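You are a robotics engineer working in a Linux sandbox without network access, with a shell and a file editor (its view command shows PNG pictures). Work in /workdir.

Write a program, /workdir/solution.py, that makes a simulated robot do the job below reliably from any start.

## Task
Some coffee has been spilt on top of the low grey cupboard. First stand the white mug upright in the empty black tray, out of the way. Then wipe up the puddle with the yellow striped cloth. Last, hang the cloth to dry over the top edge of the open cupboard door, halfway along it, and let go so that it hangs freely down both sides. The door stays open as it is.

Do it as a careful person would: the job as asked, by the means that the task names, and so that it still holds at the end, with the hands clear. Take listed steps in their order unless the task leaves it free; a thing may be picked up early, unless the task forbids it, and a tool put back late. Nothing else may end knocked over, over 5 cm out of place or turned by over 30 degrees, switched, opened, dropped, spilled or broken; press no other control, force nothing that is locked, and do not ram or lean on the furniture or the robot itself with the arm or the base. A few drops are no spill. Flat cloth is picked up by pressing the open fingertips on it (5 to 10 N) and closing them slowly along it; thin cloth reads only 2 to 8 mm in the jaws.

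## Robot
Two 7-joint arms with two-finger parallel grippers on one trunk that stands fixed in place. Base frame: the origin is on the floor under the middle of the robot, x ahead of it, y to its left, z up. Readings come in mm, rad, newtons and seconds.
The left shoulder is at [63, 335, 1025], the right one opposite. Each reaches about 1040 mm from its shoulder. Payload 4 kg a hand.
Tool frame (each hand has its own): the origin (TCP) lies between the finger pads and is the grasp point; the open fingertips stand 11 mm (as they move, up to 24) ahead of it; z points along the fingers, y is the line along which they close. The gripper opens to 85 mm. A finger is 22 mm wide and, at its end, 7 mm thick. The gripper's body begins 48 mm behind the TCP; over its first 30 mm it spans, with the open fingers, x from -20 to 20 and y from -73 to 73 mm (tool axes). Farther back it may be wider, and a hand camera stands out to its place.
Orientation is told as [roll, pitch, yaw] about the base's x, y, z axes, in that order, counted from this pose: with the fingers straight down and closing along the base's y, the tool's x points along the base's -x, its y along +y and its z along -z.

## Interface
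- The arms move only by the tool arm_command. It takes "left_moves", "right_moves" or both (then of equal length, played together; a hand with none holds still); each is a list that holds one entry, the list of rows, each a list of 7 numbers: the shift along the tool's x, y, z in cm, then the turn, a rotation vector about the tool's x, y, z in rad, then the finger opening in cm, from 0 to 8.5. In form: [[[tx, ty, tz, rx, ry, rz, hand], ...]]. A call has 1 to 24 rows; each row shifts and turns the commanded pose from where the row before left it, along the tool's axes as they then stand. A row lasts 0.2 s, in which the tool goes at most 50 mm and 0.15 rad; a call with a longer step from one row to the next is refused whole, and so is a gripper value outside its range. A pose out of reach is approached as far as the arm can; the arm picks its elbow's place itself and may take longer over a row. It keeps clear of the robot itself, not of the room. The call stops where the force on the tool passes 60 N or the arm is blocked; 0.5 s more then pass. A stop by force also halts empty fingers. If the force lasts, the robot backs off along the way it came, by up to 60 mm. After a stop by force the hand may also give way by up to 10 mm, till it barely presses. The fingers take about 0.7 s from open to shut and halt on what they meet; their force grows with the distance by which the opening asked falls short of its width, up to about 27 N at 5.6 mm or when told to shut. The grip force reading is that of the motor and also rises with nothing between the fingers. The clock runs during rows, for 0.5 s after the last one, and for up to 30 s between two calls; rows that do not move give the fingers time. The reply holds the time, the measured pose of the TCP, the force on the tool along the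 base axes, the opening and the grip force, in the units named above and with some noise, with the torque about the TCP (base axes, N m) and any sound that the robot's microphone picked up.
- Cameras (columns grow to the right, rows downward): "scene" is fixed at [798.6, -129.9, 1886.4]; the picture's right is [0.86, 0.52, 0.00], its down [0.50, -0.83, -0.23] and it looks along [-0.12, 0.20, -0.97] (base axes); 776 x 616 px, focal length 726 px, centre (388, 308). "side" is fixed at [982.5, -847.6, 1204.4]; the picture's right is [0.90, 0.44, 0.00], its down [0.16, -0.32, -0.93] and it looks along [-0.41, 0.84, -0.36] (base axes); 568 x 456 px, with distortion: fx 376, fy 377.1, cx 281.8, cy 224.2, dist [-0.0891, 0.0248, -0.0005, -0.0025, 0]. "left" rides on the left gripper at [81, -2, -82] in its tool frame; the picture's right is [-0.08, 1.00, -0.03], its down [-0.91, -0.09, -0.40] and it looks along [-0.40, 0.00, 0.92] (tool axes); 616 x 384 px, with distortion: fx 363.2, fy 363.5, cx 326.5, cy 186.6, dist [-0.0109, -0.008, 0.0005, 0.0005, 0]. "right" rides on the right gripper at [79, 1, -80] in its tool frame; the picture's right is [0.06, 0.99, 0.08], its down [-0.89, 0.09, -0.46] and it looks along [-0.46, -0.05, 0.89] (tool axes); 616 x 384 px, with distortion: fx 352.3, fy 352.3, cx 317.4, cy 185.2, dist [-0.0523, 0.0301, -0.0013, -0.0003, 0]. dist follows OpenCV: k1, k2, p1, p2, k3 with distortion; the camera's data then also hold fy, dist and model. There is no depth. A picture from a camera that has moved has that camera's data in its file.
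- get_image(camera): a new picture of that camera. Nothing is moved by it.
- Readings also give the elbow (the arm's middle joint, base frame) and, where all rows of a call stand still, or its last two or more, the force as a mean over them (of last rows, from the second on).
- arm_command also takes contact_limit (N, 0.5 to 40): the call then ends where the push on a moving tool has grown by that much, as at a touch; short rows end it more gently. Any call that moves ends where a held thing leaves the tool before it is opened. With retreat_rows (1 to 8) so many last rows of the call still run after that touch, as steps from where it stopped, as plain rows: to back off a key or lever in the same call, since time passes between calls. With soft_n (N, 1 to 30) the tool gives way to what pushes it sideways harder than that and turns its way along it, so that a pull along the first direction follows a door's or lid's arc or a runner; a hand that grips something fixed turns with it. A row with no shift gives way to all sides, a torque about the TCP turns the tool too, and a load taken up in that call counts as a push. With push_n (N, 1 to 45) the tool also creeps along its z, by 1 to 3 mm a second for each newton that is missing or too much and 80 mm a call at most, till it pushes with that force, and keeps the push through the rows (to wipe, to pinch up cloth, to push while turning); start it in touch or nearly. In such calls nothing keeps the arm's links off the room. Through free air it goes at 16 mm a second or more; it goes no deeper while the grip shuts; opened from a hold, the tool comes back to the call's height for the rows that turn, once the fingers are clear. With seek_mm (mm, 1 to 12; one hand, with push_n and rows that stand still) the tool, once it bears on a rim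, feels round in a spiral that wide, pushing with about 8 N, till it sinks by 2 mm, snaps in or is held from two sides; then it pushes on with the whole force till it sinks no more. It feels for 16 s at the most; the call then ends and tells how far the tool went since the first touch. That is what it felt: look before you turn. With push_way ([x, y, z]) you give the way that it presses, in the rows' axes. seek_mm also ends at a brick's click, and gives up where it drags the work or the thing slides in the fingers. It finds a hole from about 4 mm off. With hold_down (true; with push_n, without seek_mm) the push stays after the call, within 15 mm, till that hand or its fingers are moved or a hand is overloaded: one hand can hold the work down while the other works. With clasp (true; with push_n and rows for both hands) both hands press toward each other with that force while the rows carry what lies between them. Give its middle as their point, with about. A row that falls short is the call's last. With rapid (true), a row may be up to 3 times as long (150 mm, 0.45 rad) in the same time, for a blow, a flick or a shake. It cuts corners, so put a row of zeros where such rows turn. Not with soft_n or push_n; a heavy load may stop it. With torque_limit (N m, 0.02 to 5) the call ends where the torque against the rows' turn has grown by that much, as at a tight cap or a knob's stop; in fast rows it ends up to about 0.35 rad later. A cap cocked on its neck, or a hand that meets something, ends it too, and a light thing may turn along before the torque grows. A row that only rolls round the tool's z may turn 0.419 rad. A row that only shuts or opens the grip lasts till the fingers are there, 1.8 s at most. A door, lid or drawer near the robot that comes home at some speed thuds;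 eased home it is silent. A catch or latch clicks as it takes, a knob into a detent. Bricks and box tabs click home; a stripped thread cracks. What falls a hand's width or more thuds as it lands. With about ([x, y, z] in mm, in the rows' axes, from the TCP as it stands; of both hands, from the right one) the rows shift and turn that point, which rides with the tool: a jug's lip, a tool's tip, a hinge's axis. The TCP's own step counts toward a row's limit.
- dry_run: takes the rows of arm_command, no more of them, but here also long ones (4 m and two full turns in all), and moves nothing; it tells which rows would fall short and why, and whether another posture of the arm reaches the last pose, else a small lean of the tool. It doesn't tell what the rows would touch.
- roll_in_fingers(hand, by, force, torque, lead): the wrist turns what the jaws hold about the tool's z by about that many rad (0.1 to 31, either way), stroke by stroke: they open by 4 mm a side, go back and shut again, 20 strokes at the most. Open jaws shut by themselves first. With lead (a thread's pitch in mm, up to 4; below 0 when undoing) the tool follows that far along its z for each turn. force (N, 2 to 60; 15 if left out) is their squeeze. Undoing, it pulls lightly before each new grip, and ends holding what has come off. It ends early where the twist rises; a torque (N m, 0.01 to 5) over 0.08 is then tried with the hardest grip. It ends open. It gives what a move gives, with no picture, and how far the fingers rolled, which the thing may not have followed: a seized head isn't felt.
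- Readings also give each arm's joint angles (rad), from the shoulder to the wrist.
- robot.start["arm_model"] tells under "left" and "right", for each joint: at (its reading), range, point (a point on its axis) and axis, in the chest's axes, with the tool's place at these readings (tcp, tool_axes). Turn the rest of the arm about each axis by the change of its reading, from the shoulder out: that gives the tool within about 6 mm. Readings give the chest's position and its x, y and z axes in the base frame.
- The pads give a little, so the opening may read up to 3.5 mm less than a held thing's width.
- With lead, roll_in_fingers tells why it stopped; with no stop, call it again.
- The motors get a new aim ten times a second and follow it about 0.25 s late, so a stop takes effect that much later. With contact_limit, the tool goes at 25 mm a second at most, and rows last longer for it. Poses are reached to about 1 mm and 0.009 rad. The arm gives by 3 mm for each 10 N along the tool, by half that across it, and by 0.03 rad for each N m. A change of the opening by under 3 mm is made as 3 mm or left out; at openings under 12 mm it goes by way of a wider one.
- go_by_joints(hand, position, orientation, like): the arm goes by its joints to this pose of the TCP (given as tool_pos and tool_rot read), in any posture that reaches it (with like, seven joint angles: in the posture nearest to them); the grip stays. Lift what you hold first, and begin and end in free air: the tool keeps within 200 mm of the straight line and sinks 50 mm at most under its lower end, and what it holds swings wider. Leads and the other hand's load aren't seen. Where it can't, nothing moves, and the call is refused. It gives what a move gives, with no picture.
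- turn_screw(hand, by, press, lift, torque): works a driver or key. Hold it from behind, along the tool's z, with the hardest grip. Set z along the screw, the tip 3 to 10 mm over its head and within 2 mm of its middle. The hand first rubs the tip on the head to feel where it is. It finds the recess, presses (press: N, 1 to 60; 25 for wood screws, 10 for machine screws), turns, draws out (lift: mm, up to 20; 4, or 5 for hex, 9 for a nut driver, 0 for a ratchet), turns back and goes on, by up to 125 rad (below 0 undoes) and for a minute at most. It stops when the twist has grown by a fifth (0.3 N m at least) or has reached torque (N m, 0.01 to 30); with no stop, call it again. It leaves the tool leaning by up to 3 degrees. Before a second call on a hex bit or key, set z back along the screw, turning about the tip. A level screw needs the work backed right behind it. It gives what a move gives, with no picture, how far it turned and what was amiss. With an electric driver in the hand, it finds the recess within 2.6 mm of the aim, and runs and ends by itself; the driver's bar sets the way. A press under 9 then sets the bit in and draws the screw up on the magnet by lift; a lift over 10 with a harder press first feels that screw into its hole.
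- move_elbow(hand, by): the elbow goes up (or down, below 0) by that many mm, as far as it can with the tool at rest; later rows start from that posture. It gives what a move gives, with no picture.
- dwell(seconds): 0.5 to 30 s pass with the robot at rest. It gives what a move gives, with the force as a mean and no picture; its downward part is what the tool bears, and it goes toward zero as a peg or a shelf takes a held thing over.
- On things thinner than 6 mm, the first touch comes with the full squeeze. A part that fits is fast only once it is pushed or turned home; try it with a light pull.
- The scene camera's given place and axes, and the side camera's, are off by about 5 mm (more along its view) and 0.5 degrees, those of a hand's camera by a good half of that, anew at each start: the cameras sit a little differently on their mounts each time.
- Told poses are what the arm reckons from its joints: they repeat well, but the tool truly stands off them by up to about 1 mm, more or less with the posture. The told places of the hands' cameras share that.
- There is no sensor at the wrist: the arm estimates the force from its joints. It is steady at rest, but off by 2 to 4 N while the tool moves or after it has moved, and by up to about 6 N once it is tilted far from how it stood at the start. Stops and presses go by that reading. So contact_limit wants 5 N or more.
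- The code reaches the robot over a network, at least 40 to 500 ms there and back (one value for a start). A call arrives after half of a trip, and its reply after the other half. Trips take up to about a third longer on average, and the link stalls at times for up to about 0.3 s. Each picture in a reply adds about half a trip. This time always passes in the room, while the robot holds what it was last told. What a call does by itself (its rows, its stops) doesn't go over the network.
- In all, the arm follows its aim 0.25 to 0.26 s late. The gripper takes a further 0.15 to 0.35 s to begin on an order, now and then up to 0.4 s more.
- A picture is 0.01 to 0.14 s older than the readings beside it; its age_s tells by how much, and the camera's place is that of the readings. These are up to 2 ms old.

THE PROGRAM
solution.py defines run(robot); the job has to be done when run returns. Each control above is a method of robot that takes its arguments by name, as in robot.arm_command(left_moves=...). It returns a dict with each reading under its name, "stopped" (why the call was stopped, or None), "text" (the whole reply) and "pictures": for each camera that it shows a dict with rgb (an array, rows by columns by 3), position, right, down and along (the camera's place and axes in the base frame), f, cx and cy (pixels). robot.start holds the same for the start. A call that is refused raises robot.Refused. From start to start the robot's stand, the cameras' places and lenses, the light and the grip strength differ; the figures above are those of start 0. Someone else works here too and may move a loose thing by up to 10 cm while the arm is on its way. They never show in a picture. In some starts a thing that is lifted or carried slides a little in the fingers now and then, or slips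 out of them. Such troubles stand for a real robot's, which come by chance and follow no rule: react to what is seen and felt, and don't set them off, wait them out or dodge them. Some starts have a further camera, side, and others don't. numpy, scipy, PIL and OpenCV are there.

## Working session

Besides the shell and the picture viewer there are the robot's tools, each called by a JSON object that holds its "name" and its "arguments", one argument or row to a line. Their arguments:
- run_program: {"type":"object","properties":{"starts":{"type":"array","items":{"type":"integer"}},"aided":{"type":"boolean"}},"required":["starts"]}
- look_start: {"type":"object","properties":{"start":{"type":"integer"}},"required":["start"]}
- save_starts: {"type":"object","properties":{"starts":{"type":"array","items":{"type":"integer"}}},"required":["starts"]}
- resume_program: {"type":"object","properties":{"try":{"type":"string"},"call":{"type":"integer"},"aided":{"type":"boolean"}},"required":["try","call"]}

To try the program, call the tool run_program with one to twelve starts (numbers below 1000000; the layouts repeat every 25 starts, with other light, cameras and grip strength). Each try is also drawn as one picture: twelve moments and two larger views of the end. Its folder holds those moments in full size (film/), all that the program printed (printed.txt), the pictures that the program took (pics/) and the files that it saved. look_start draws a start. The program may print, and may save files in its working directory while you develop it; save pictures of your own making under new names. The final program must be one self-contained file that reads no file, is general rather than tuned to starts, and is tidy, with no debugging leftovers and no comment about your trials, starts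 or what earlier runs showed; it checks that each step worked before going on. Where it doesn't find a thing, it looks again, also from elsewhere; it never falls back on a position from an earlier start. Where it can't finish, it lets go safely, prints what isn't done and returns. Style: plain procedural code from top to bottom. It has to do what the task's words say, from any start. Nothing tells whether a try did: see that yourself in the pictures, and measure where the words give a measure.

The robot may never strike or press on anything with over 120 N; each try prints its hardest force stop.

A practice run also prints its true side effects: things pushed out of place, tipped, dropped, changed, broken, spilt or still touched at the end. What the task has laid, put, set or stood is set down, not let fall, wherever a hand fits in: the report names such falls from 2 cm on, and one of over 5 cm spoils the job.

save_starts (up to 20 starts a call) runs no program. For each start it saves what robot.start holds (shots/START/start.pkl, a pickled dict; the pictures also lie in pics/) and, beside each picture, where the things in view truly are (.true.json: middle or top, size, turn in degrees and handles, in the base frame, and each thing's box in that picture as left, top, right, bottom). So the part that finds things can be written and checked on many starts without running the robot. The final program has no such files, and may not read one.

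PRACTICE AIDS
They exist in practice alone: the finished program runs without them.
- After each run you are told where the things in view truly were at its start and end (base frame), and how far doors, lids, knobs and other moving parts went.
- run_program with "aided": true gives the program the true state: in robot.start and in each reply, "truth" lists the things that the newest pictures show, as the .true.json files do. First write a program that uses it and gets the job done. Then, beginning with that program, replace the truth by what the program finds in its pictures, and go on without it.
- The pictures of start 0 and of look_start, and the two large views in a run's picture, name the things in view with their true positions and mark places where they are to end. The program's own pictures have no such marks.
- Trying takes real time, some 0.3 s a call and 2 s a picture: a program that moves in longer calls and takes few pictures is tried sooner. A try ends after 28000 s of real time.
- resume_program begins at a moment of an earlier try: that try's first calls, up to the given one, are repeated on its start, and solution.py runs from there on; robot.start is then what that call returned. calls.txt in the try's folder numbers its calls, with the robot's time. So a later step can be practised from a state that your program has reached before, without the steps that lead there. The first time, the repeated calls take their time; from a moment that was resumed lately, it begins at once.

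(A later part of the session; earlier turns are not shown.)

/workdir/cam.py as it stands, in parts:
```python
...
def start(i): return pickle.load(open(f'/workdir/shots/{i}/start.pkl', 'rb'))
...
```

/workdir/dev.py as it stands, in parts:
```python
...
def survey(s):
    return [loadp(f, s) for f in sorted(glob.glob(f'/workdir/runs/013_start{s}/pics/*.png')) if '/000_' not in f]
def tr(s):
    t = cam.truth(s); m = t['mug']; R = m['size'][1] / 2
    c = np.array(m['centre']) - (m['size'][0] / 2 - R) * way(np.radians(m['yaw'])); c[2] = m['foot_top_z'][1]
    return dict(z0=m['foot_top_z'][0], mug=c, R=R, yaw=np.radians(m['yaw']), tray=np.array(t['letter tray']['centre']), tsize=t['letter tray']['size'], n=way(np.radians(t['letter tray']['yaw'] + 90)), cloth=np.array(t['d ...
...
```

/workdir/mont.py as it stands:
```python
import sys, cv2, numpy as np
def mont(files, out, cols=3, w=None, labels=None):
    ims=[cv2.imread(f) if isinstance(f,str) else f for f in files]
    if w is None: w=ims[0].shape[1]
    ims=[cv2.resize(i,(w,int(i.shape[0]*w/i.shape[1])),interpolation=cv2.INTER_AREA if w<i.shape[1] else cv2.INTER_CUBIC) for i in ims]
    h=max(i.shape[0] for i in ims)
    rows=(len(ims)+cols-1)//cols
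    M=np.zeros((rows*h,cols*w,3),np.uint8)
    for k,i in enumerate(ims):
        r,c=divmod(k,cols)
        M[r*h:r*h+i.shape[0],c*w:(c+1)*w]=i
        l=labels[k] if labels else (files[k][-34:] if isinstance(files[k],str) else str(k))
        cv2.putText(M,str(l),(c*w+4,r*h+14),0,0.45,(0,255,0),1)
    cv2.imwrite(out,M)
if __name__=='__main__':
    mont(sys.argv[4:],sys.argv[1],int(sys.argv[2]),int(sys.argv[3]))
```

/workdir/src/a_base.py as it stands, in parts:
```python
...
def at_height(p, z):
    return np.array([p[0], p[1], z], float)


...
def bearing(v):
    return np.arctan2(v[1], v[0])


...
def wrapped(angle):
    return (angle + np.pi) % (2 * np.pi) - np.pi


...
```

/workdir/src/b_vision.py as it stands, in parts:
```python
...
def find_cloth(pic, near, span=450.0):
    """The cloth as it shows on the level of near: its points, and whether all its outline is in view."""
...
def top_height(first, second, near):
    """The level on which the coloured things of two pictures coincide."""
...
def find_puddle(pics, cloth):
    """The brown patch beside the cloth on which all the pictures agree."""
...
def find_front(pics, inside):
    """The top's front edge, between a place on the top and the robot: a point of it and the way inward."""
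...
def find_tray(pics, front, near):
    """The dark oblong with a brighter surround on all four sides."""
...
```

```bash
cd /workdir && cat src/b_vision.py && cat dev.py && cat t1.py
```

```text
# ---------------------------------------------------------------- finding things

def largest_blob(mask, gap):
    """The largest connected part of a mask, with gaps up to so many cells closed and holes filled."""
    disc = cv2.getStructuringElement(cv2.MORPH_ELLIPSE, (gap | 1, gap | 1))
    labels, count = ndimage.label(cv2.morphologyEx(mask.astype(np.uint8), cv2.MORPH_CLOSE, disc))
    if count == 0:
        return np.zeros(mask.shape, bool)
    return ndimage.binary_fill_holes(labels == 1 + np.argmax(np.bincount(labels.ravel())[1:]))


def find_cloth(pic, near, span=450.0):
    """The cloth as it shows on the level of near: its points, and whether all its outline is in view."""
    points = grid(near, way(0), span, span, 3.0)
    yellow, seen = sample(pic, "yellow", points)
    blob = largest_blob(ndimage.binary_opening((yellow > 0.5) & seen), 9)
    if blob.sum() * 9 < 5000:
        return None
    border = ndimage.binary_dilation(blob, iterations=2) & ~blob
    return dict(points=points[blob], middle=points[blob].mean(0), area=blob.sum() * 9.0, cut=points[border & ~seen])


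def top_height(first, second, near):
    """The level on which the coloured things of two pictures coincide."""
    def likeness(z):
        points = grid(at_height(near, z), way(0), 330, 330, 5.0)
        (a, seen_a), (b, seen_b) = sample(first, "tint", points), sample(second, "tint", points)
        a, b = np.clip(a[seen_a & seen_b] - 0.2, 0, 0.35), np.clip(b[seen_a & seen_b] - 0.2, 0, 0.35)
        return 2 * (a @ b) / (a @ a + b @ b + 10)

    rough = max(near[2] + np.arange(-120, 121, 6.0), key=likeness)
    z = max(rough + np.arange(-5, 6.0), key=likeness)
    return z if likeness(z) > 0.8 else None


def find_puddle(pics, cloth):
    """The brown patch beside the cloth on which all the pictures agree."""
    points = grid(cloth["middle"], way(0), 600, 600, 3.0)
    votes, views = np.zeros(points.shape[:2]), np.zeros(points.shape[:2])
    for pic in pics:
        brown, seen = sample(pic, "brown", points)
        votes += (brown > 0.5) & seen
        views += seen
    blob = largest_blob(ndimage.binary_opening((votes == views) & (views >= 2)), 5)
    if not 400 < blob.sum() * 9 < 30000:
        return None
    middle = points[blob].mean(0)
    return dict(middle=middle, radius=float(np.linalg.norm(points[blob] - middle, axis=1).max()))


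def find_front(pics, inside):
    """The top's front edge, between a place on the top and the robot: a point of it and the way inward."""
    depths = np.arange(-420, 0, 3.0)
    best = 0.12, None
    for angle in bearing(inside) + np.radians(np.arange(-66, 66, 0.75)):
        inward = way(angle)
        points = inside + depths[:, None, None] * inward + np.arange(-600, 601, 12.0)[:, None] * left_of(inward)
        total, count = 0.0, 0.0
        for pic in pics:
            light, seen = sample(pic, "light", points)
            both = seen[3:] & seen[:-3]
            total += (np.clip(light[3:] - light[:-3], -0.3, 0.3) * both).sum(1) / 0.3
            count += both.sum(1)
        score = ndimage.uniform_filter1d(total / np.maximum(count, 60 * len(pics)), 3)
        k = int(np.argmax(score))
        if score[k] > best[0]:
            best = score[k], dict(point=inside + (depths[k] + 4.5) * inward, inward=inward, score=score[k])
    return best[1]


def depth_on_top(front, points):
    return (points - front["point"]) @ front["inward"]


def find_tray(pics, front, near):
    """The dark oblong with a brighter surround on all four sides."""
    cell, band = 5.0, 4
    best = 0.25, None
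    for angle in bearing(front["inward"]) + np.radians(np.arange(-40, 41, 4)):
        points = grid(at_height(near, front["point"][2] + 35), way(angle), 600, 600, cell)
        layers = [sample(pic, "light", points) for pic in pics]
        views = sum(seen * 1.0 for _, seen in layers)
        light = sum((light - np.median(pic["light"])) * seen for (light, seen), pic in zip(layers, pics))
        on_top = depth_on_top(front, points) > 100
        sizes = [(int(half), int(half * 0.74)) for half in np.arange(150, 200, 10) / cell]
        for cols, rows in sizes + [size[::-1] for size in sizes]:
            steps = []
            for axis, half, box in ((1, cols, (band, 2 * rows - 5)), (0, rows, (2 * cols - 5, band))):
                weight = cv2.blur(views, box)
                mean = np.where(weight > 0.3, cv2.blur(light, box) / np.maximum(weight, 0.3), np.nan)
                for sign in (-1, 1):
                    step = np.roll(mean, sign * (half + 3), axis) - np.roll(mean, sign * (half - 3), axis)
                    steps.append(np.minimum(np.nan_to_num(step), 1.0))
            score = (np.min(steps, axis=0) + 0.5 * np.mean(steps, axis=0)) / 1.5 * on_top
            at = np.unravel_index(np.argmax(score), score.shape)
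            if score[at] > best[0]:
                best = score[at], dict(middle=points[at], axes=np.array([way(angle), left_of(way(angle))]),
                                       half=np.array([cols, rows]) * cell, score=score[at])
    return best[1]


def outside_tray(tray, point):
    """How far a point lies outside the tray's walls; below zero inside."""
    return float((np.abs(tray["axes"] @ (point - tray["middle"])) - tray["half"]).max())


def rim_score(pic, middle, radius):
    """How much of a level circle shows as a thin bright ring."""
    angles = np.arange(72) * np.pi / 36
    spokes = np.stack([np.cos(angles), np.sin(angles), 0 * angles], -1)
    light, seen = sample(pic, "light", middle + (radius + np.array([-4.5, -1, 1, 4.5]))[:, None, None] * spokes)
    ring, seen = (light[1] + light[2]) / 2, seen.all(0)
    steps = np.tanh((ring - light[0]) / 0.15) + np.tanh((ring - light[3]) / 0.15)
    return float(steps @ seen) / 2 / max(seen.sum(), 50)


def find_rim(pic, near, span, radii=(32, 35, 38, 41, 44)):
    """The mug's rim as it shows on the level of near: (middle, radius), or None."""
    cell = 2.0
    points = grid(near, way(0), span + 50, span + 50, cell)
    light, seen = sample(pic, "light", points)
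    grey = seen & (sample(pic, "tint", points)[0] < 0.3)
    ridges = []
    for angle in np.arange(12) * np.pi / 12:
        offset = 4.5 / cell * np.array([np.sin(angle), np.cos(angle)])
        beside = np.maximum(*(ndimage.shift(light, sign * offset, order=1, mode="nearest") for sign in (-1, 1)))
        ridges.append(cv2.dilate(np.tanh(np.maximum(light - beside, 0) / 0.12) * grey, np.ones((2, 2))))
    guesses = []
    for radius in radii:
        votes = sum(np.roll(ridges[k % 12], np.rint(radius / cell * way(k * np.pi / 12)[1::-1]).astype(int), (0, 1))
                    for k in range(24))
        peaks = np.argwhere(votes == ndimage.maximum_filter(votes, 15))
        guesses += [(votes[tuple(at)], *points[tuple(at)][:2], radius) for at in peaks]
    fits = []
    for guess in sorted(guesses, reverse=True)[:6]:
        first = np.array(guess[1:])
        fits.append(optimize.minimize(lambda v: -rim_score(pic, at_height(v, near[2]), v[2]), first,
                                      method="Nelder-Mead",
                                      options=dict(initial_simplex=np.vstack([first, first - 2 * np.eye(3)]),
                                                   xatol=0.1, fatol=1e-3)))
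    fit = min(fits, key=lambda f: f.fun)
    DBG[:] = sorted(round(-f.fun, 2) for f in fits)
    return (at_height(fit.x, near[2]), float(fit.x[2])) if -fit.fun > 0.45 else None


def rim_in_space(sightings):
    """Join two (picture, rim) sightings into the rim's true middle and radius; None if they disagree."""
    lines = []
    for pic, (middle, radius) in sightings:
        eye = pic["position"]
        rate = np.append(middle[:2] - eye[:2], radius) / (middle[2] - eye[2])
        lines.append((np.append(eye[:2], 0.0) - rate * eye[2], rate))
    (base_a, rate_a), (base_b, rate_b) = lines
    spread = rate_a - rate_b
    if np.linalg.norm(spread) < 0.15:
        return None
    z = (base_b - base_a) @ spread / (spread @ spread)
    a, b = base_a + z * rate_a, base_b + z * rate_b
    return (at_height(b, z), float(b[2])) if np.linalg.norm(a - b) < 6 else None


def find_handle(pics, middle, radius):
    """The bearing of the mug's handle: the bright bar that stands out from its wall."""
    def bar(angle):
        points = grid(middle - 14 * UP + (radius + 20) * way(angle), way(angle), 10, 12, 2.0)
        total = 0.0
        for pic in pics:
            light, seen = sample(pic, "light", points)
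            step = light[5:8].mean(0) - np.maximum(light[0], light[-1])
            total += np.tanh(step / 0.15) @ (seen.all(0) & (sample(pic, "tint", points)[0].max(0) < 0.4))
        return total

    return max(np.arange(90) * np.pi / 45, key=bar)


def door_evidence(pic, points, cell):
    """Where a grid whose columns run along the door shows a bright strip as wide as the door's top edge."""
    light, seen = sample(pic, "light", points)
    light = cv2.blur(light, (3, 1))
    inner, outer = int(round(5.5 / cell)), int(round(13 / cell))
    steps = [np.roll(light, sign * inner, 0) - np.roll(light, sign * outer, 0) for sign in (-1, 1)]
    seen = np.roll(seen, outer, 0) & np.roll(seen, -outer, 0)
    seen[:outer] = seen[-outer:] = False
    return np.tanh(np.array(steps) / 0.12) * seen, seen


def find_strip(pic, front, z, near, span):
    """The door's top edge as it shows on level z: where it leaves the front edge, and its bearing."""
    foot = at_height(near - depth_on_top(front, near) * front["inward"], z)
    best = 0.3, None
    for angle in bearing(-front["inward"]) + np.radians(np.arange(-50, 50.1, 0.5)):
        points = grid(foot - 240 * front["inward"], way(angle), 190, span, 2.0)[:, ::5]
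        score = door_evidence(pic, points, 2.0)[0].min(0).mean(1)
        score = ndimage.uniform_filter1d(score, 3)
        k = int(np.argmax(score))
        if score[k] > best[0]:
            best = score[k], (points[k].mean(0), angle)
    DBG[:] = [round(best[0], 2)]
    return best[1]


def find_door(pics, front, near):
    """The door's top edge from two pictures taken from either side of it."""
    guess = front["point"][2] - 25
    strips = [find_strip(pic, front, guess, near, 260) for pic in pics]
    if None in strips or abs(strips[0][1] - strips[1][1]) > 0.04:
        return None
    along = way((strips[0][1] + strips[1][1]) / 2)
    across = left_of(along)
    eyes = [pic["position"] for pic in pics]
    slopes = [(point - eye) @ across / (guess - eye[2]) for (point, _), eye in zip(strips, eyes)]
    if abs(slopes[0] - slopes[1]) < 0.15:
        return None
    lift = (strips[1][0] - strips[0][0]) @ across / (slopes[0] - slopes[1])
    point = strips[0][0] + lift * (slopes[0] * across + UP)
    hinge = point - along * depth_on_top(front, point) / (along @ front["inward"])
    points = grid(hinge + 400 * along, along, 400, 20, 2.0)
    evidence = [door_evidence(pic, points, 2.0) for pic in pics]
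    seen = sum(seen[10] * 1.0 for _, seen in evidence)
    strip = sum(steps[:, 10].min(0) for steps, _ in evidence)
    end = int(np.argmax(np.cumsum(strip - 0.35 * seen)))
    if abs(lift) > 40 or not 150 < end < 380 or not seen[end + 8]:
        return None
    return dict(middle=hinge + end * along, along=along, length=2.0 * end)

DBG = []
import glob, json, sys, time
import cam
from mont import mont
for _f in ('a_base','b_vision'):
    try: exec(open(f'/workdir/src/{_f}.py').read())
    except FileNotFoundError: pass
def loadp(f, s=None, width=85.):
    p = cam.load(f); hand = next((h for h in HANDS if f.endswith(h + '.png')), None)
    if hand:
        d = f[:f.rindex('/')]
        p0 = cam.load(f'{d}/000_{hand}.png')
        if s is not None and s < 15:
            st = cam.start(s); readings.update(st); t, R = pose(hand); seat = R.T @ (p0['position'] - t)
        else:
            R = FINGERS_DOWN; seat = np.array([80, 0, -81.])
        C0 = np.stack([p0[k] for k in ('right', 'down', 'along')], 1); C = np.stack([p[k] for k in ('right', 'down', 'along')], 1)
        A = C @ np.linalg.inv(R.T @ C0)
        readings[hand + '_tool_pos'] = p['position'] - A @ seat
        readings[hand + '_tool_rot'] = Rotation.from_matrix(A @ FINGERS_DOWN).as_euler('xyz'); readings[hand + '_grip_width'] = width
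    return prepared(p, hand)
SS = [0, 1, 3, 4, 5, 7, 8, 9, 10, 12, 13, 14]
def survey(s):
    return [loadp(f, s) for f in sorted(glob.glob(f'/workdir/runs/013_start{s}/pics/*.png')) if '/000_' not in f]
def tr(s):
    t = cam.truth(s); m = t['mug']; R = m['size'][1] / 2
    c = np.array(m['centre']) - (m['size'][0] / 2 - R) * way(np.radians(m['yaw'])); c[2] = m['foot_top_z'][1]
    return dict(z0=m['foot_top_z'][0], mug=c, R=R, yaw=np.radians(m['yaw']), tray=np.array(t['letter tray']['centre']), tsize=t['letter tray']['size'], n=way(np.radians(t['letter tray']['yaw'] + 90)), cloth=np.array(t['dish cloth']['own_corners']))
def show(p, polys=(), pts=()):
    im = (255 * (p['rgb'][..., ::-1] / 255.) ** 0.7).astype(np.uint8).copy()
    for P in polys: cv2.polylines(im, [np.round(np.stack(project(p, np.array(P)), -1) * 8).astype(np.int32)], True, (0, 0, 255), 1, cv2.LINE_AA, 3)
    for q in pts: cv2.circle(im, tuple(int(x) for x in project(p, q)), 2, (255, 0, 255), -1)
    return im
from dev import *
np.set_printoptions(precision=1,suppress=True)
ims=[]
for s in SS:
    P=survey(s); t=tr(s); t0=time.time()
    c0=find_cloth(P[0],np.array([600,100,750.]),900)
    z=top_height(P[1],P[2],c0['middle']); cl=find_cloth(P[2],at_height(c0['middle'],z))
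    pud=find_puddle(P[1:3],cl); t1=time.time(); fr=find_front(P[1:3],cl['middle']); f0=find_front(P[:1],c0['middle']); t2=time.time()
    ty=find_tray(P[1:3],fr,pud['middle']); t3=time.time()
    print(s,'dz',z-t['z0'],'pud r %.0f depth %.0f'%(pud['radius'],depth_on_top(fr,pud['middle'])),'front %.1f %.2f scene %.1f %.2f %.0f'%(np.degrees(bearing(fr['inward'])-bearing(t['n'])),fr['score'],np.degrees(bearing(f0['inward'])-bearing(t['n'])),f0['score'],depth_on_top(fr,f0['point'])),'tray',ty['axes']@(ty['middle']-t['tray']),ty['half']-np.array(t['tsize'])[1::-1]/2,'%.2f'%ty['score'],'gap %.0f'%outside_tray(ty,pud['middle']))
    S=[];d=[]
    for p in P[1:4]:
        S.append((p,find_rim(p,pud['middle']+95*UP,400))); d.append(DBG[-1:]+[x for x in DBG if x<DBG[-1]-.05][-1:])
    t4=time.time()
    o=[]
    for a,b in((0,1),(0,2),(1,2)):
        r=rim_in_space([S[a],S[b]]) if S[a][1] and S[b][1] else None
        o.append(r and np.append(r[0]-t['mug'],r[1]-t['R']))
    print('   mug',np.array(sum(d,[]))*100,*o,'handle %.0f'%np.degrees(wrapped(find_handle(P[3:4],t['mug'],t['R']-2.5)-t['yaw'])))
    g=t['cloth'].mean(0)-135*left_of(t['n']); t5=time.time()
    D=find_door(P[4:6],fr,g); sc=DBG[0]; t6=time.time(); st=find_strip(P[0],fr,z-25,pud['middle'],800)
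    print('   door',D and (D['middle'],round(D['middle'][2]-t['z0'],1),D['length']),sc,'scene',DBG,st and D and round((st[0]-D['middle'])@left_of(D['along'])), 'times',np.diff([t0,t1,t2,t3,t4,t5,t6,time.time()]))
    if D: ims.append(show(P[4],[[D['middle']+a*D['length']/2*D['along']+b*9*left_of(D['along']) for a,b in((1,1),(1,-1),(-1,-1),(-1,1))]]))
mont(ims,'tmp/m1.png',4,450)
```

```bash
cd /workdir && cat solution.py | sed -n '/^def run/,$p' && ls runs
```

```text
def run(robot):
    readings.update(robot.start)
    for hand in HANDS:
        p, R = pose(hand); pic = robot.start['pictures'][hand]
        mount[hand] = R.T @ (pic['position'] - p), R.T @ pic['along']; opening[hand] = WIDE
    r0 = robot.start
    mug, tray, cl = thing(r0, 'mug'), thing(r0, 'letter tray'), thing(r0, 'dish cloth')
    z0, zt = mug['foot_top_z']; R = mug['size'][1] / 2
    c = np.array(mug['centre']) - (mug['size'][0] / 2 - R) * way(np.radians(mug['yaw'])); c[2] = zt
    n = way(np.radians(tray['yaw'] + 90)); e = -left_of(n)
    pud = np.array(cl['centre']) - 255 * e - 85 * n
    def lk(h, *a):
        p, A = viewing_pose(h, *a); ok = swing_to(robot, h, p, A); picture(robot, h)
        print(h, ok, readings['time_s'], np.round(p), round(np.arccos(-A[2,2]),2), np.round(posture(h, p, A)[0], 1), np.round(readings[h + '_joint angles'], 1), readings['stopped'])
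    for hand in HANDS: park(robot, hand)
    picture(robot, 'scene')
    h = min(HANDS, key=lambda k: max(apart(SHOULDER[k], c), apart(SHOULDER[k], tray['centre'])))
    lk(h, pud + 520 * UP - 130 * e + 60 * n, pud + 60 * n - 80 * e, e)
    lk(h, pud + 520 * UP + 150 * e + 60 * n, pud + 60 * n + 100 * e, e)
    lk(h, c + 260 * UP - 30 * n, c, left_of(unit(level(c - SHOULDER[h]))))
    if h == 'left': park(robot, h)
    t = np.array(cl['centre']) + 135 * e - (220 + 250) * n - 28 * UP
    lk('right', t + 430 * UP - 110 * e, t, n)
    lk('right', t + 430 * UP + 110 * e, t, n)
002_start0
003_start2
004_start2
005_start2
006_start2
007_start2
008_start2
009_start2
010_start2
011_start2
012_start2
013_start0
013_start1
013_start10
013_start12
013_start13
013_start14
013_start3
013_start4
013_start5
013_start7
013_start8
013_start9
```

View /workdir/start0/pics/000_scene.png

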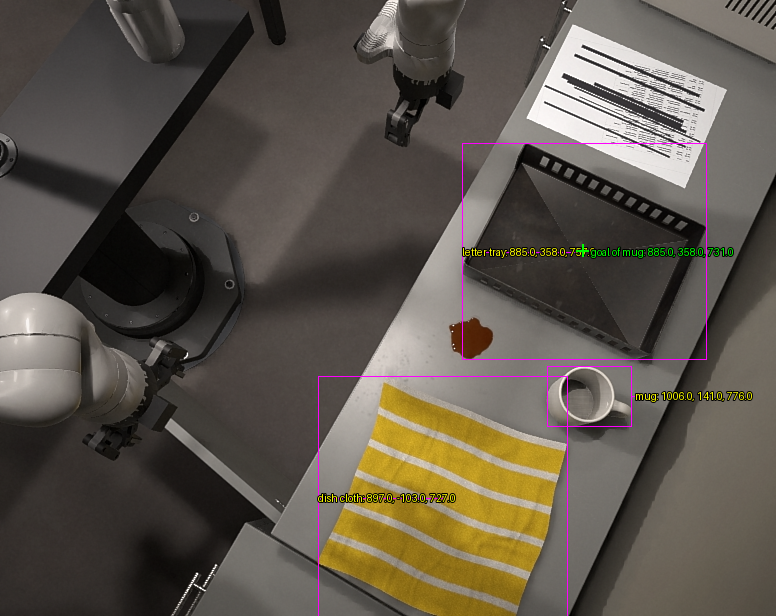

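```bash
cd /workdir && cat lib0.py && cat cam.py && cat mont.py && ls runs/013_start14/pics && python3 mont.py tmp/m.png 3 600 $(ls runs/013_start14/pics/*.png | grep -v /000_)
```

```text
import numpy as np, cv2, time, pickle
from scipy.spatial.transform import Rotation as Rot
DOWN = np.diag([-1.0, 1.0, -1.0])
UP = np.array([0, 0, 1.0])
S = {}
def unit(v):
    v = np.asarray(v, float); return v / np.linalg.norm(v)
def note(r):
    S['last'] = r; return r
def pose(hand):
    r = S['last']
    return np.array(r[hand + '_tool_pos'], float), Rot.from_euler('xyz', r[hand + '_tool_rot']).as_matrix() @ DOWN
def frame(yaw, lean=0.0, roll=0.0):
    return Rot.from_euler('z', yaw).as_matrix() @ Rot.from_euler('y', -lean).as_matrix() @ DOWN @ Rot.from_euler('z', roll).as_matrix()
def rows_to(hand, way, grip, step=40.0, turn=0.13):
    p, R = pose(hand); rows = []
    for q, Q in way:
        q = np.asarray(q, float); Q = R if Q is None else Q
        w = Rot.from_matrix(R.T @ Q).as_rotvec()
        n = int(max(1, np.ceil(np.linalg.norm(q - p) / step), np.ceil(np.linalg.norm(w) / turn)))
        dR = Rot.from_rotvec(w / n).as_matrix()
        for i in range(n):
            rows.append([*(R.T @ (q - p) / n / 10), *(w / n), grip / 10]); R = R @ dR
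        p = q
    return [[float(x) for x in r] for r in rows]
def send(hand, rows, **kw):
    for i in range(0, len(rows), 24):
        r = note(S['robot'].arm_command(**{hand + '_moves': [rows[i:i + 24]]}, **kw))
        if kw or r['stopped']: print('  cmd', hand, len(rows[i:i+24]), kw, 't', r['time_s'], r[hand + '_tool_pos'], r[hand + '_tool_rot'], 'F', r[hand + '_contact_force'], 'M', r[hand+'_moment'], 'w', r[hand + '_grip_width'], r[hand + '_gripper_force'], 'stop', r['stopped'])
        if r['stopped']: break
    return r
def go(hand, q, Q, grip, step=40.0, turn=0.13, **kw):
    return send(hand, rows_to(hand, [(q, Q)], grip, step, turn), **kw)
def hold(hand, grip, n, **kw):
    return send(hand, [[0, 0, 0, 0, 0, 0, grip / 10]] * n, **kw)
def snap(cam):
    r = S['robot'].get_image(camera=cam); S['img'] = r
    return r['pictures'][cam]
def thing(r, name):
    t = r['truth']
    t = t['things'] if isinstance(t, dict) else t
    for k in t:
        if k['name'] == name: return k
SH = {'left': np.array([60, 330, 1025.]), 'right': np.array([60, -330, 1025.])}
def heading(hand, p): return np.arctan2(p[1]-SH[hand][1], p[0]-SH[hand][0])
def lean_for(hand, p, yaw, reach=690, lo=0.0):
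    for l in np.arange(lo, 1.3, 0.02):
        if np.linalg.norm(p - 310 * frame(yaw, l)[:, 2] - SH[hand]) < reach: break
    return l
def jgo(hand, p, R):
    h = heading(hand, np.asarray(p) - 310 * R[:, 2])
    like = [float(-h if hand == 'left' else h), 0.5, 0, 1.5, 0, 1.1, 0]
    r = note(S['robot'].go_by_joints(hand=hand, position=[float(x) for x in p], orientation=[float(x) for x in Rot.from_matrix(R @ DOWN.T).as_euler('xyz')], like=like))
    print('  jgo', hand, r['time_s'], r[hand + '_tool_pos'], r[hand + '_tool_rot'], r[hand + '_joint angles'], r['stopped'])
    return r
def hv(a): return np.array([np.cos(a), np.sin(a), 0])
def drape(h, F, L, zd=705, hinge=np.array([628.,81,0]), d=unit([351-628,-309-81,0.]), end=2.2, side=1):
    n = side*np.array([-d[1], d[0], 0]); m = hinge + 250 * d + zd * UP
    tip = 24 * F[:, 2]
    B = np.array([d, n, UP])
    def rep():
        t=thing(S['img'], 'dish cloth')
        if t: print('tcp',np.round(B@(pose(h)[0]-m)),'centre', np.round(B @ (t['centre'] - m)), 'corners', np.round((np.array(t['own_corners']) - m) @ B.T).tolist(), 'hull', np.round((np.array(t['corners']) - m) @ B.T).tolist(), t['top_z']-zd, t['lies_open'])
    p = pose(h)[0]
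    a = m - 90 * n; a[2] = p[2]
    go(h, a, F, 0, step=30)
    go(h, m - 90 * n + L * UP - tip, F, 0, step=25); snap('side'); rep()
    way = [(m + L * (np.cos(t) * UP + np.sin(t) * n) - tip, F) for t in np.linspace(0, end, 12)]
    send(h, rows_to(h, way, 0, step=15)); snap('side'); snap('right'); rep()
    hold(h, 45, 6); snap('side'); snap(h)
    p = pose(h)[0]
    go(h, p + 50*n + 30*UP, F, 45, step=15)
    go(h, p + 50*n + 200*UP, F, 45, step=30); hold(h, 45, 10); snap('side'); snap('right'); snap(h); snap('scene'); rep()
import numpy as np, cv2, pickle, json
def project(pic, P):
    d = np.asarray(P, float) - pic['position']
    z = d @ pic['along']; zz = np.maximum(z, 1e-6)
    x, y = d @ pic['right'] / zz, d @ pic['down'] / zz
    k1, k2, p1, p2, k3 = pic.get('dist', np.zeros(5))
    r2 = x * x + y * y
    bad = (z < 10) | (r2 > 2.0)
    r2=np.minimum(r2,2.0)
    g = 1 + r2 * (k1 + r2 * (k2 + r2 * k3))
    u = (x * g + 2 * p1 * x * y + p2 * (r2 + 2 * x * x)) * pic['f'] + pic['cx']
    v = (y * g + p1 * (r2 + 2 * y * y) + 2 * p2 * x * y) * pic.get('fy', pic['f']) + pic['cy']
    return np.stack([np.where(bad, -1e4, u), np.where(bad, -1e4, v)], -1)
def rays(pic, uv):
    uv = np.asarray(uv, float).reshape(-1, 1, 2)
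    K = np.array([[pic['f'], 0, pic['cx']], [0, pic.get('fy', pic['f']), pic['cy']], [0, 0, 1]])
    n = cv2.undistortPoints(uv, K, np.asarray(pic.get('dist', np.zeros(5)), float))[:, 0]
    return n[:, :1] * pic['right'] + n[:, 1:] * pic['down'] + pic['along']
def on_level(pic, uv, z):
    d = rays(pic, uv)
    return pic['position'] + d * ((z - pic['position'][2]) / d[:, 2:])
def ortho(pic, o, ex, ey, nx, ny, res):
    gx, gy = np.meshgrid(np.arange(nx) * res, np.arange(ny) * res)
    P = np.asarray(o, float) + gx[..., None] * np.asarray(ex) + gy[..., None] * np.asarray(ey)
    m = project(pic, P).astype(np.float32)
    return cv2.remap(pic['rgb'], m[..., 0], m[..., 1], cv2.INTER_LINEAR)
def tri(obs):
    A = np.zeros((3, 3)); b = np.zeros(3)
    for pic, uv in obs:
        d = rays(pic, uv)[0]; d /= np.linalg.norm(d); M = np.eye(3) - np.outer(d, d); A += M; b += M @ pic['position']
    return np.linalg.solve(A, b)
def start(i): return pickle.load(open(f'/workdir/shots/{i}/start.pkl', 'rb'))
def truth(i):
    o={}
    for c in ('scene','side','left','right'):
        try:
            for k in json.load(open(f'/workdir/shots/{i}/pics/000_{c}.true.json'))['things']: o[k['name']]=k
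        except FileNotFoundError: pass
    return o
def load(f):
    p = {k: (np.array(v, float) if isinstance(v, list) else v) for k, v in json.load(open(f[:-4] + '.json')).items()}
    p['rgb'] = cv2.imread(f)[..., ::-1].copy(); return p
import sys, cv2, numpy as np
def mont(files, out, cols=3, w=None, labels=None):
    ims=[cv2.imread(f) if isinstance(f,str) else f for f in files]
    if w is None: w=ims[0].shape[1]
    ims=[cv2.resize(i,(w,int(i.shape[0]*w/i.shape[1])),interpolation=cv2.INTER_AREA if w<i.shape[1] else cv2.INTER_CUBIC) for i in ims]
    h=max(i.shape[0] for i in ims)
    rows=(len(ims)+cols-1)//cols
    M=np.zeros((rows*h,cols*w,3),np.uint8)
    for k,i in enumerate(ims):
        r,c=divmod(k,cols)
        M[r*h:r*h+i.shape[0],c*w:(c+1)*w]=i
        l=labels[k] if labels else (files[k][-34:] if isinstance(files[k],str) else str(k))
        cv2.putText(M,str(l),(c*w+4,r*h+14),0,0.45,(0,255,0),1)
    cv2.imwrite(out,M)
if __name__=='__main__':
    mont(sys.argv[4:],sys.argv[1],int(sys.argv[2]),int(sys.argv[3]))
000_left.json
000_left.png
000_right.json
000_right.png
000_scene.json
000_scene.png
000_side.json
000_side.png
005_scene.json
005_scene.png
008_right.json
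008_right.png
010_right.json
010_right.png
012_right.json
012_right.png
015_right.json
015_right.png
018_right.json
018_right.png
```

View /workdir/tmp/m.png

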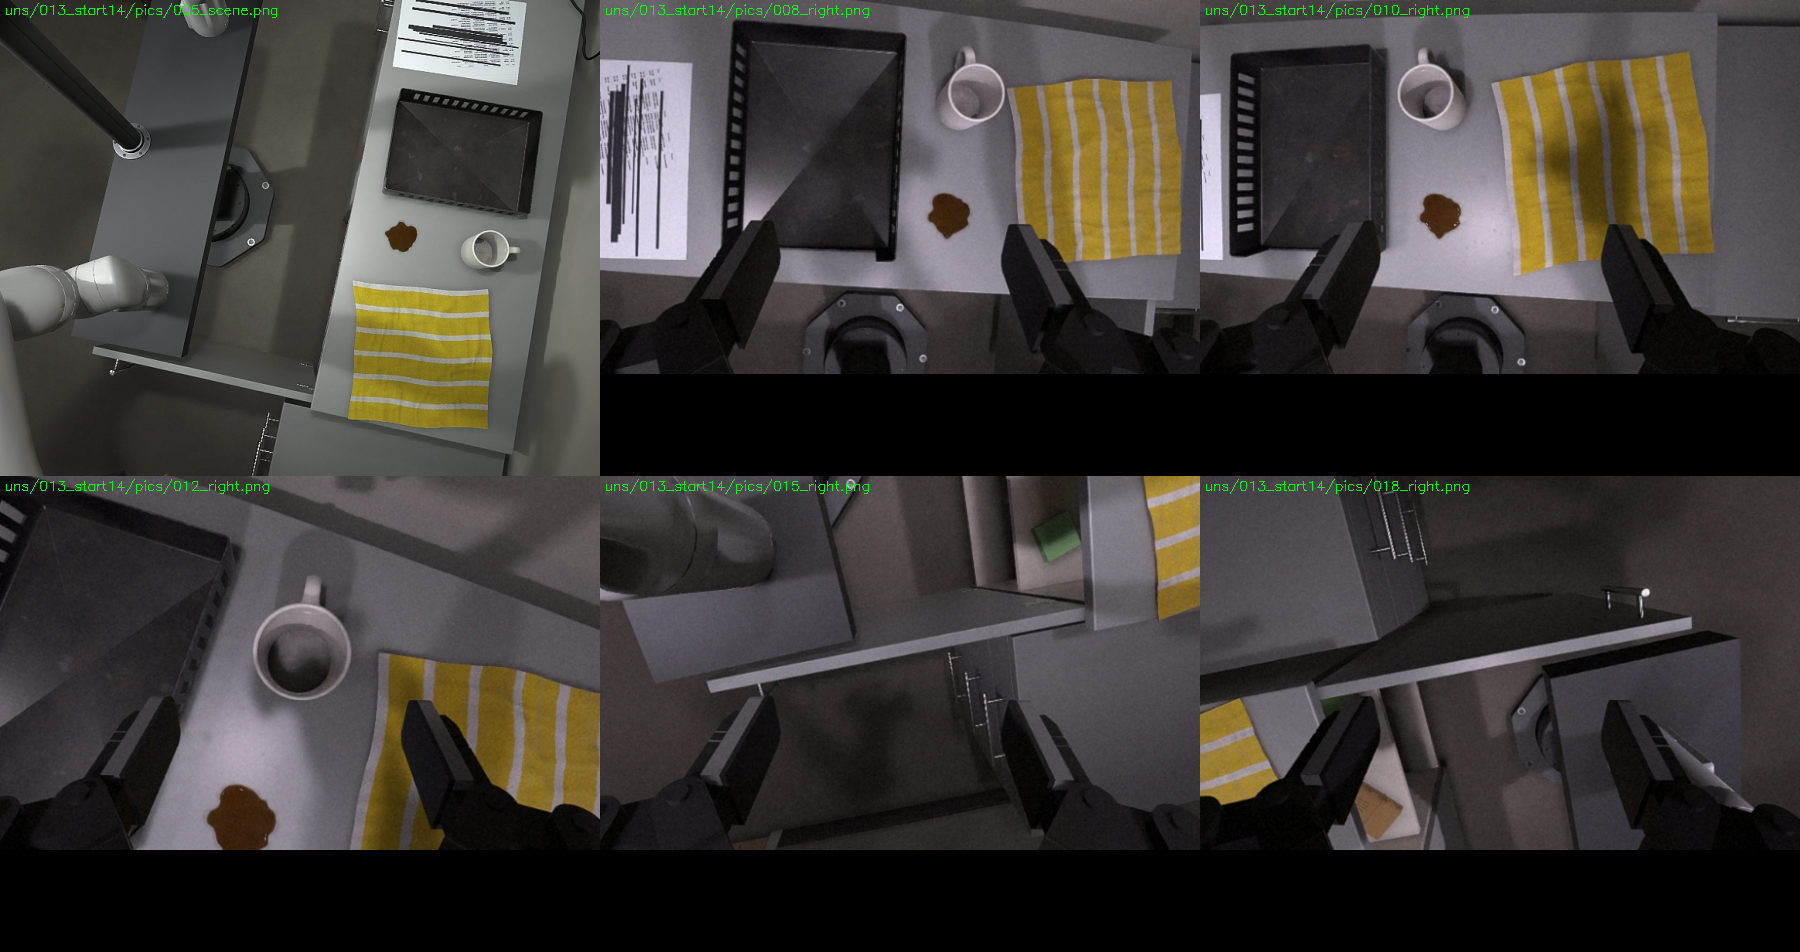

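```bash
cd /workdir && cat > t2.py <<'E'
from dev import *
np.set_printoptions(precision=1,suppress=True)
for s in [14,12,4,5]:
    P=survey(s); t=tr(s)
    c0=find_cloth(P[0],np.array([600,100,750.]),900)
    z=top_height(P[1],P[2],c0['middle']); cl=find_cloth(P[2],at_height(c0['middle'],z))
    pud=find_puddle(P[1:3],cl); fr=find_front(P[1:3],cl['middle']); f0=find_front(P[:1],c0['middle'])
    print(s,c0['middle'],np.degrees(bearing(c0['middle'])),np.degrees(bearing(t['n'])),fr,f0)
    print(find_tray(P[1:3],fr,pud['middle']))
for s in range(15):
    t=tr(s); print(s,'n %.0f'%np.degrees(bearing(t['n'])),'cloth',t['cloth'].mean(0),'mug',t['mug'],'tray',t['tray'], 'yaw rel %.0f'%np.degrees(wrapped(t['yaw']-bearing(t['n']))), list(cam.start(s)['pictures']))
E
python3 t2.py
```

```text
14 [ 695.9 -364.2  750. ] -27.62294441677692 1.0 {'point': array([692.3, -18.6, 742. ]), 'inward': array([ 0., -1.,  0.]), 'score': np.float64(0.5106207529703777)} {'point': array([ 478.5, -359. ,  750. ]), 'inward': array([ 1., -0.,  0.]), 'score': np.float64(0.8097777981228299)}
None
12 [ 728.3 -364.9  750. ] -26.613085145690132 -3.0000000000000004 {'point': array([ 513.8, -352.4,  735. ]), 'inward': array([ 1. , -0.1,  0. ]), 'score': np.float64(0.5883831871880425)} {'point': array([ 514.6, -346.7,  750. ]), 'inward': array([ 1. , -0.1,  0. ]), 'score': np.float64(0.6865240895850028)}
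{'middle': array([782.6, 104.6, 770. ]), 'axes': array([[ 1. , -0.1,  0. ],
       [ 0.1,  1. ,  0. ]]), 'half': array([190., 140.]), 'score': np.float64(0.7638889650131858)}
4 [ 734.3 -300.6  750. ] -22.260604493703887 0.0 {'point': array([ 521.8, -290.1,  724. ]), 'inward': array([ 1., -0.,  0.]), 'score': np.float64(0.5136613210042317)} {'point': array([ 519.9, -295.9,  750. ]), 'inward': array([ 1., -0.,  0.]), 'score': np.float64(0.7544007258511694)}
{'middle': array([762.3, 181.2, 759. ]), 'axes': array([[ 1., -0.,  0.],
       [ 0.,  1.,  0.]]), 'half': array([180., 130.]), 'score': np.float64(0.7847076670307335)}
5 [ 829.6 -234.2  750. ] -15.764235945022165 2.0 {'point': array([ 611.8, -239.5,  736. ]), 'inward': array([1., 0., 0.]), 'score': np.float64(0.5686256620619031)} {'point': array([ 615.1, -236.9,  750. ]), 'inward': array([1., 0., 0.]), 'score': np.float64(0.6105007638736647)}
{'middle': array([831., 237., 771.]), 'axes': array([[ 1. ,  0.1,  0. ],
       [-0.1,  1. ,  0. ]]), 'half': array([190., 140.]), 'score': np.float64(0.8422135234640433)}
0 n 3 cloth [ 892.2 -101.   728. ] mug [986.9 136.9 824. ] tray [885. 358. 757.] yaw rel 9 ['scene', 'right', 'left', 'side']
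1 n 51 cloth [617.5 402.2 726. ] mug [490.2 621.  825. ] tray [272. 704. 756.] yaw rel 13 ['scene', 'right', 'left', 'side']
2 n 45 cloth [679. 351. 734.] mug [578.8 578.  831. ] tray [368. 688. 765.] yaw rel 10 ['scene', 'right', 'left', 'side']
3 n 41 cloth [704.5 298.  731. ] mug [630.2 535.1 832. ] tray [420. 657. 762.] yaw rel -8 ['scene', 'right', 'left', 'side']
4 n 0 cloth [ 731.  -288.8  726. ] mug [830.2 -61.8 824. ] tray [748. 169. 755.] yaw rel 8 ['scene', 'right', 'left', 'side']
5 n 2 cloth [ 817.2 -228.   733.2] mug [915.5   9.  821. ] tray [819. 231. 766.] yaw rel -2 ['scene', 'right', 'left', 'side']
6 n 47 cloth [665.2 318.2 739. ] mug [561. 544. 841.] tray [346. 647. 771.] yaw rel -4 ['scene', 'right', 'left', 'side']
7 n 48 cloth [598.  425.5 741. ] mug [509.9 659.9 836. ] tray [273. 749. 774.] yaw rel 10 ['scene', 'right', 'left', 'side']
8 n 44 cloth [654.5 329.  721.2] mug [553.1 578.4 814. ] tray [348. 670. 751.] yaw rel -17 ['scene', 'right', 'left', 'side']
9 n 51 cloth [658.  376.5 736. ] mug [536. 591. 837.] tray [312. 678. 766.] yaw rel -14 ['scene', 'right', 'left', 'side']
10 n 52 cloth [656.8 383.  730.2] mug [539.1 602.9 820. ] tray [307. 680. 762.] yaw rel -18 ['scene', 'right', 'left', 'side']
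11 n 48 cloth [654.  367.  723.2] mug [552.5 587.1 816. ] tray [327. 689. 757.] yaw rel 11 ['scene', 'right', 'left', 'side']
12 n -3 cloth [ 719.5 -364.2  733.2] mug [ 832. -125.  833.] tray [767.  92. 766.] yaw rel 3 ['scene', 'right', 'left', 'side']
13 n 6 cloth [923.2 -71.5 739. ] mug [993.7 168.7 826. ] tray [893. 386. 771.] yaw rel -15 ['scene', 'right', 'left', 'side']
14 n 1 cloth [ 679.8 -354.2  737.2] mug [ 771.7 -107.9  829. ] tray [694. 104. 767.] yaw rel 8 ['scene', 'right', 'left', 'side']
```

```bash
cd /workdir && for d in runs/00[3-9]_start2 runs/01[0-2]_start2; do echo $d $(ls $d/pics/*.png | xargs -n1 basename | grep -v ^000 | tr '\n' ' '); done; ls runs/012_start2; python3 -c "
import cam
m=cam.start(0)['arm_model']['left']
print(m.keys() if isinstance(m,dict) else m)
print(m)
" | cut -c1-1800
```

```text
runs/003_start2 003_left.png 005_left.png 009_left.png 012_left.png 013_side.png 018_side.png 022_left.png 025_left.png 031_left.png 032_side.png 034_side.png 035_scene.png 037_side.png 038_scene.png 039_left.png
runs/004_start2 023_left.png 026_scene.png 031_left.png 034_left.png 035_side.png 036_scene.png 038_side.png 039_scene.png 041_side.png 042_scene.png 043_left.png
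runs/005_start2 046_left.png 052_side.png 056_side.png 057_right.png 060_side.png 061_left.png 066_side.png 067_right.png 068_left.png 069_scene.png
runs/006_start2 043_left.png 049_side.png 053_side.png 054_right.png 057_side.png 058_left.png 063_side.png 064_right.png 065_left.png 066_scene.png
runs/007_start2 047_left.png 052_side.png 056_scene.png 058_side.png 064_left.png 067_scene.png
runs/008_start2 024_left.png 031_left.png 035_left.png 036_side.png 039_side.png 040_scene.png 041_left.png 047_side.png 051_side.png 052_right.png 054_side.png 055_left.png 061_side.png 062_right.png 063_left.png 064_scene.png
runs/009_start2 048_side.png 052_side.png 053_right.png 056_side.png 057_left.png 062_side.png 063_right.png 064_left.png 065_scene.png
runs/010_start2 049_side.png 053_side.png 054_right.png 057_side.png 058_left.png 063_side.png 064_right.png 065_left.png 066_scene.png
runs/011_start2 049_side.png 053_side.png 054_right.png 057_side.png 058_left.png 063_side.png 064_right.png 065_left.png 066_scene.png
runs/012_start2 049_side.png 053_side.png 054_right.png 057_side.png 058_left.png 063_side.png 064_right.png 065_left.png 066_scene.png
calls.txt
film
film.png
pics
printed.txt
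solution.py
dict_keys(['at', 'range', 'point', 'axis', 'slides', 'tcp', 'tool_axes'])
{'at': [0.56601, 0.77772, 1.12556, 1.4282, -0.70092, 1.37183, -2.56057], 'range': [[-3.05433, 3.05433], [-2.19911, 2.19911], [-3.05433, 3.05433], [0.03491, 2.53073], [-3.05433, 3.05433], [-2.04204, 2.04204], [-3.05433, 3.05433]], 'point': [[60.0, 330.0, -128.4], [62.9, 334.5, 0.0], [190.9, 260.8, 149.9], [317.5, 177.1, 295.8], [490.3, 284.7, 250.5], [577.2, 341.5, 229.6], [577.2, 341.5, 62.1]], 'axis': [[0.0, 0.0, -1.0], [0.5362, 0.8441, 0.0], [0.5922, -0.3762, 0.7126], [-0.3119, 0.7083, 0.6332], [0.8196, 0.5377, -0.1978], [-0.5484, 0.8362, 0.0013], [-0.0008, 0.001, -1.0]], 'slides': [False, False, False, False, False, False, False], 'tcp': [577.0, 341.7, -79.9], 'tool_axes': [[-1.0, 0.0006, 0.0008], [0.0006, 1.0, 0.001], [-0.0008, 0.001, -1.0]]}
```

```bash
cd /workdir && sed -n '/^def run/,$p' runs/008_start2/solution.py; python3 mont.py tmp/m.png 4 480 $(ls runs/008_start2/pics/*.png | grep -v /000_)
```

```text
def run(robot):
    S['robot'] = robot; r0 = note(robot.start); h='left'
    C = np.array([[464.0, 323.0, 734.0], [705.0, 140.0, 734.0], [894.0, 379.0, 734.0], [653.0, 562.0, 734.0]])
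    a = hv(np.radians(45)); e = hv(np.radians(-45))
    n = unit(C[2] - C[0]); yaw = np.arctan2(n[1], n[0])
    g = C[0] + 60 * n; F = frame(yaw, 0, np.pi)
    go(h, g + 200 * UP, F, 56)
    go(h, g + 30 * UP, F, 56)
    go(h, g, F, 56, step=3, contact_limit=6)
    send(h, [[0,0,0,0,0,0,w] for w in [5.6]*3+list(np.linspace(5.2,1.2,10))+[0]*3], push_n=8)
    snap(h)
    pud = np.array([443, 464, pose(h)[0][2]])
    send(h, rows_to(h, [(pud + u*e + v*a, F) for u,v in [(60,20),(-30,20),(-30,-10),(30,-10),(30,-40),(-30,-40),(-30,-75)]], 0, step=15), push_n=8)
    snap(h); snap('side')
    g = pose(h)[0]
    F = frame(0.9, 0, np.pi)
    go(h, pud + 440 * UP + 220*e, F, 0, step=25); snap('side'); snap('scene'); snap(h); print(pose(h)[0],thing(S['img'], 'dish cloth'))
    jgo('right', np.array([300,-420,900.]), frame(0.95, 1.1, np.pi))
    drape(h, pose(h)[1], 160)
```

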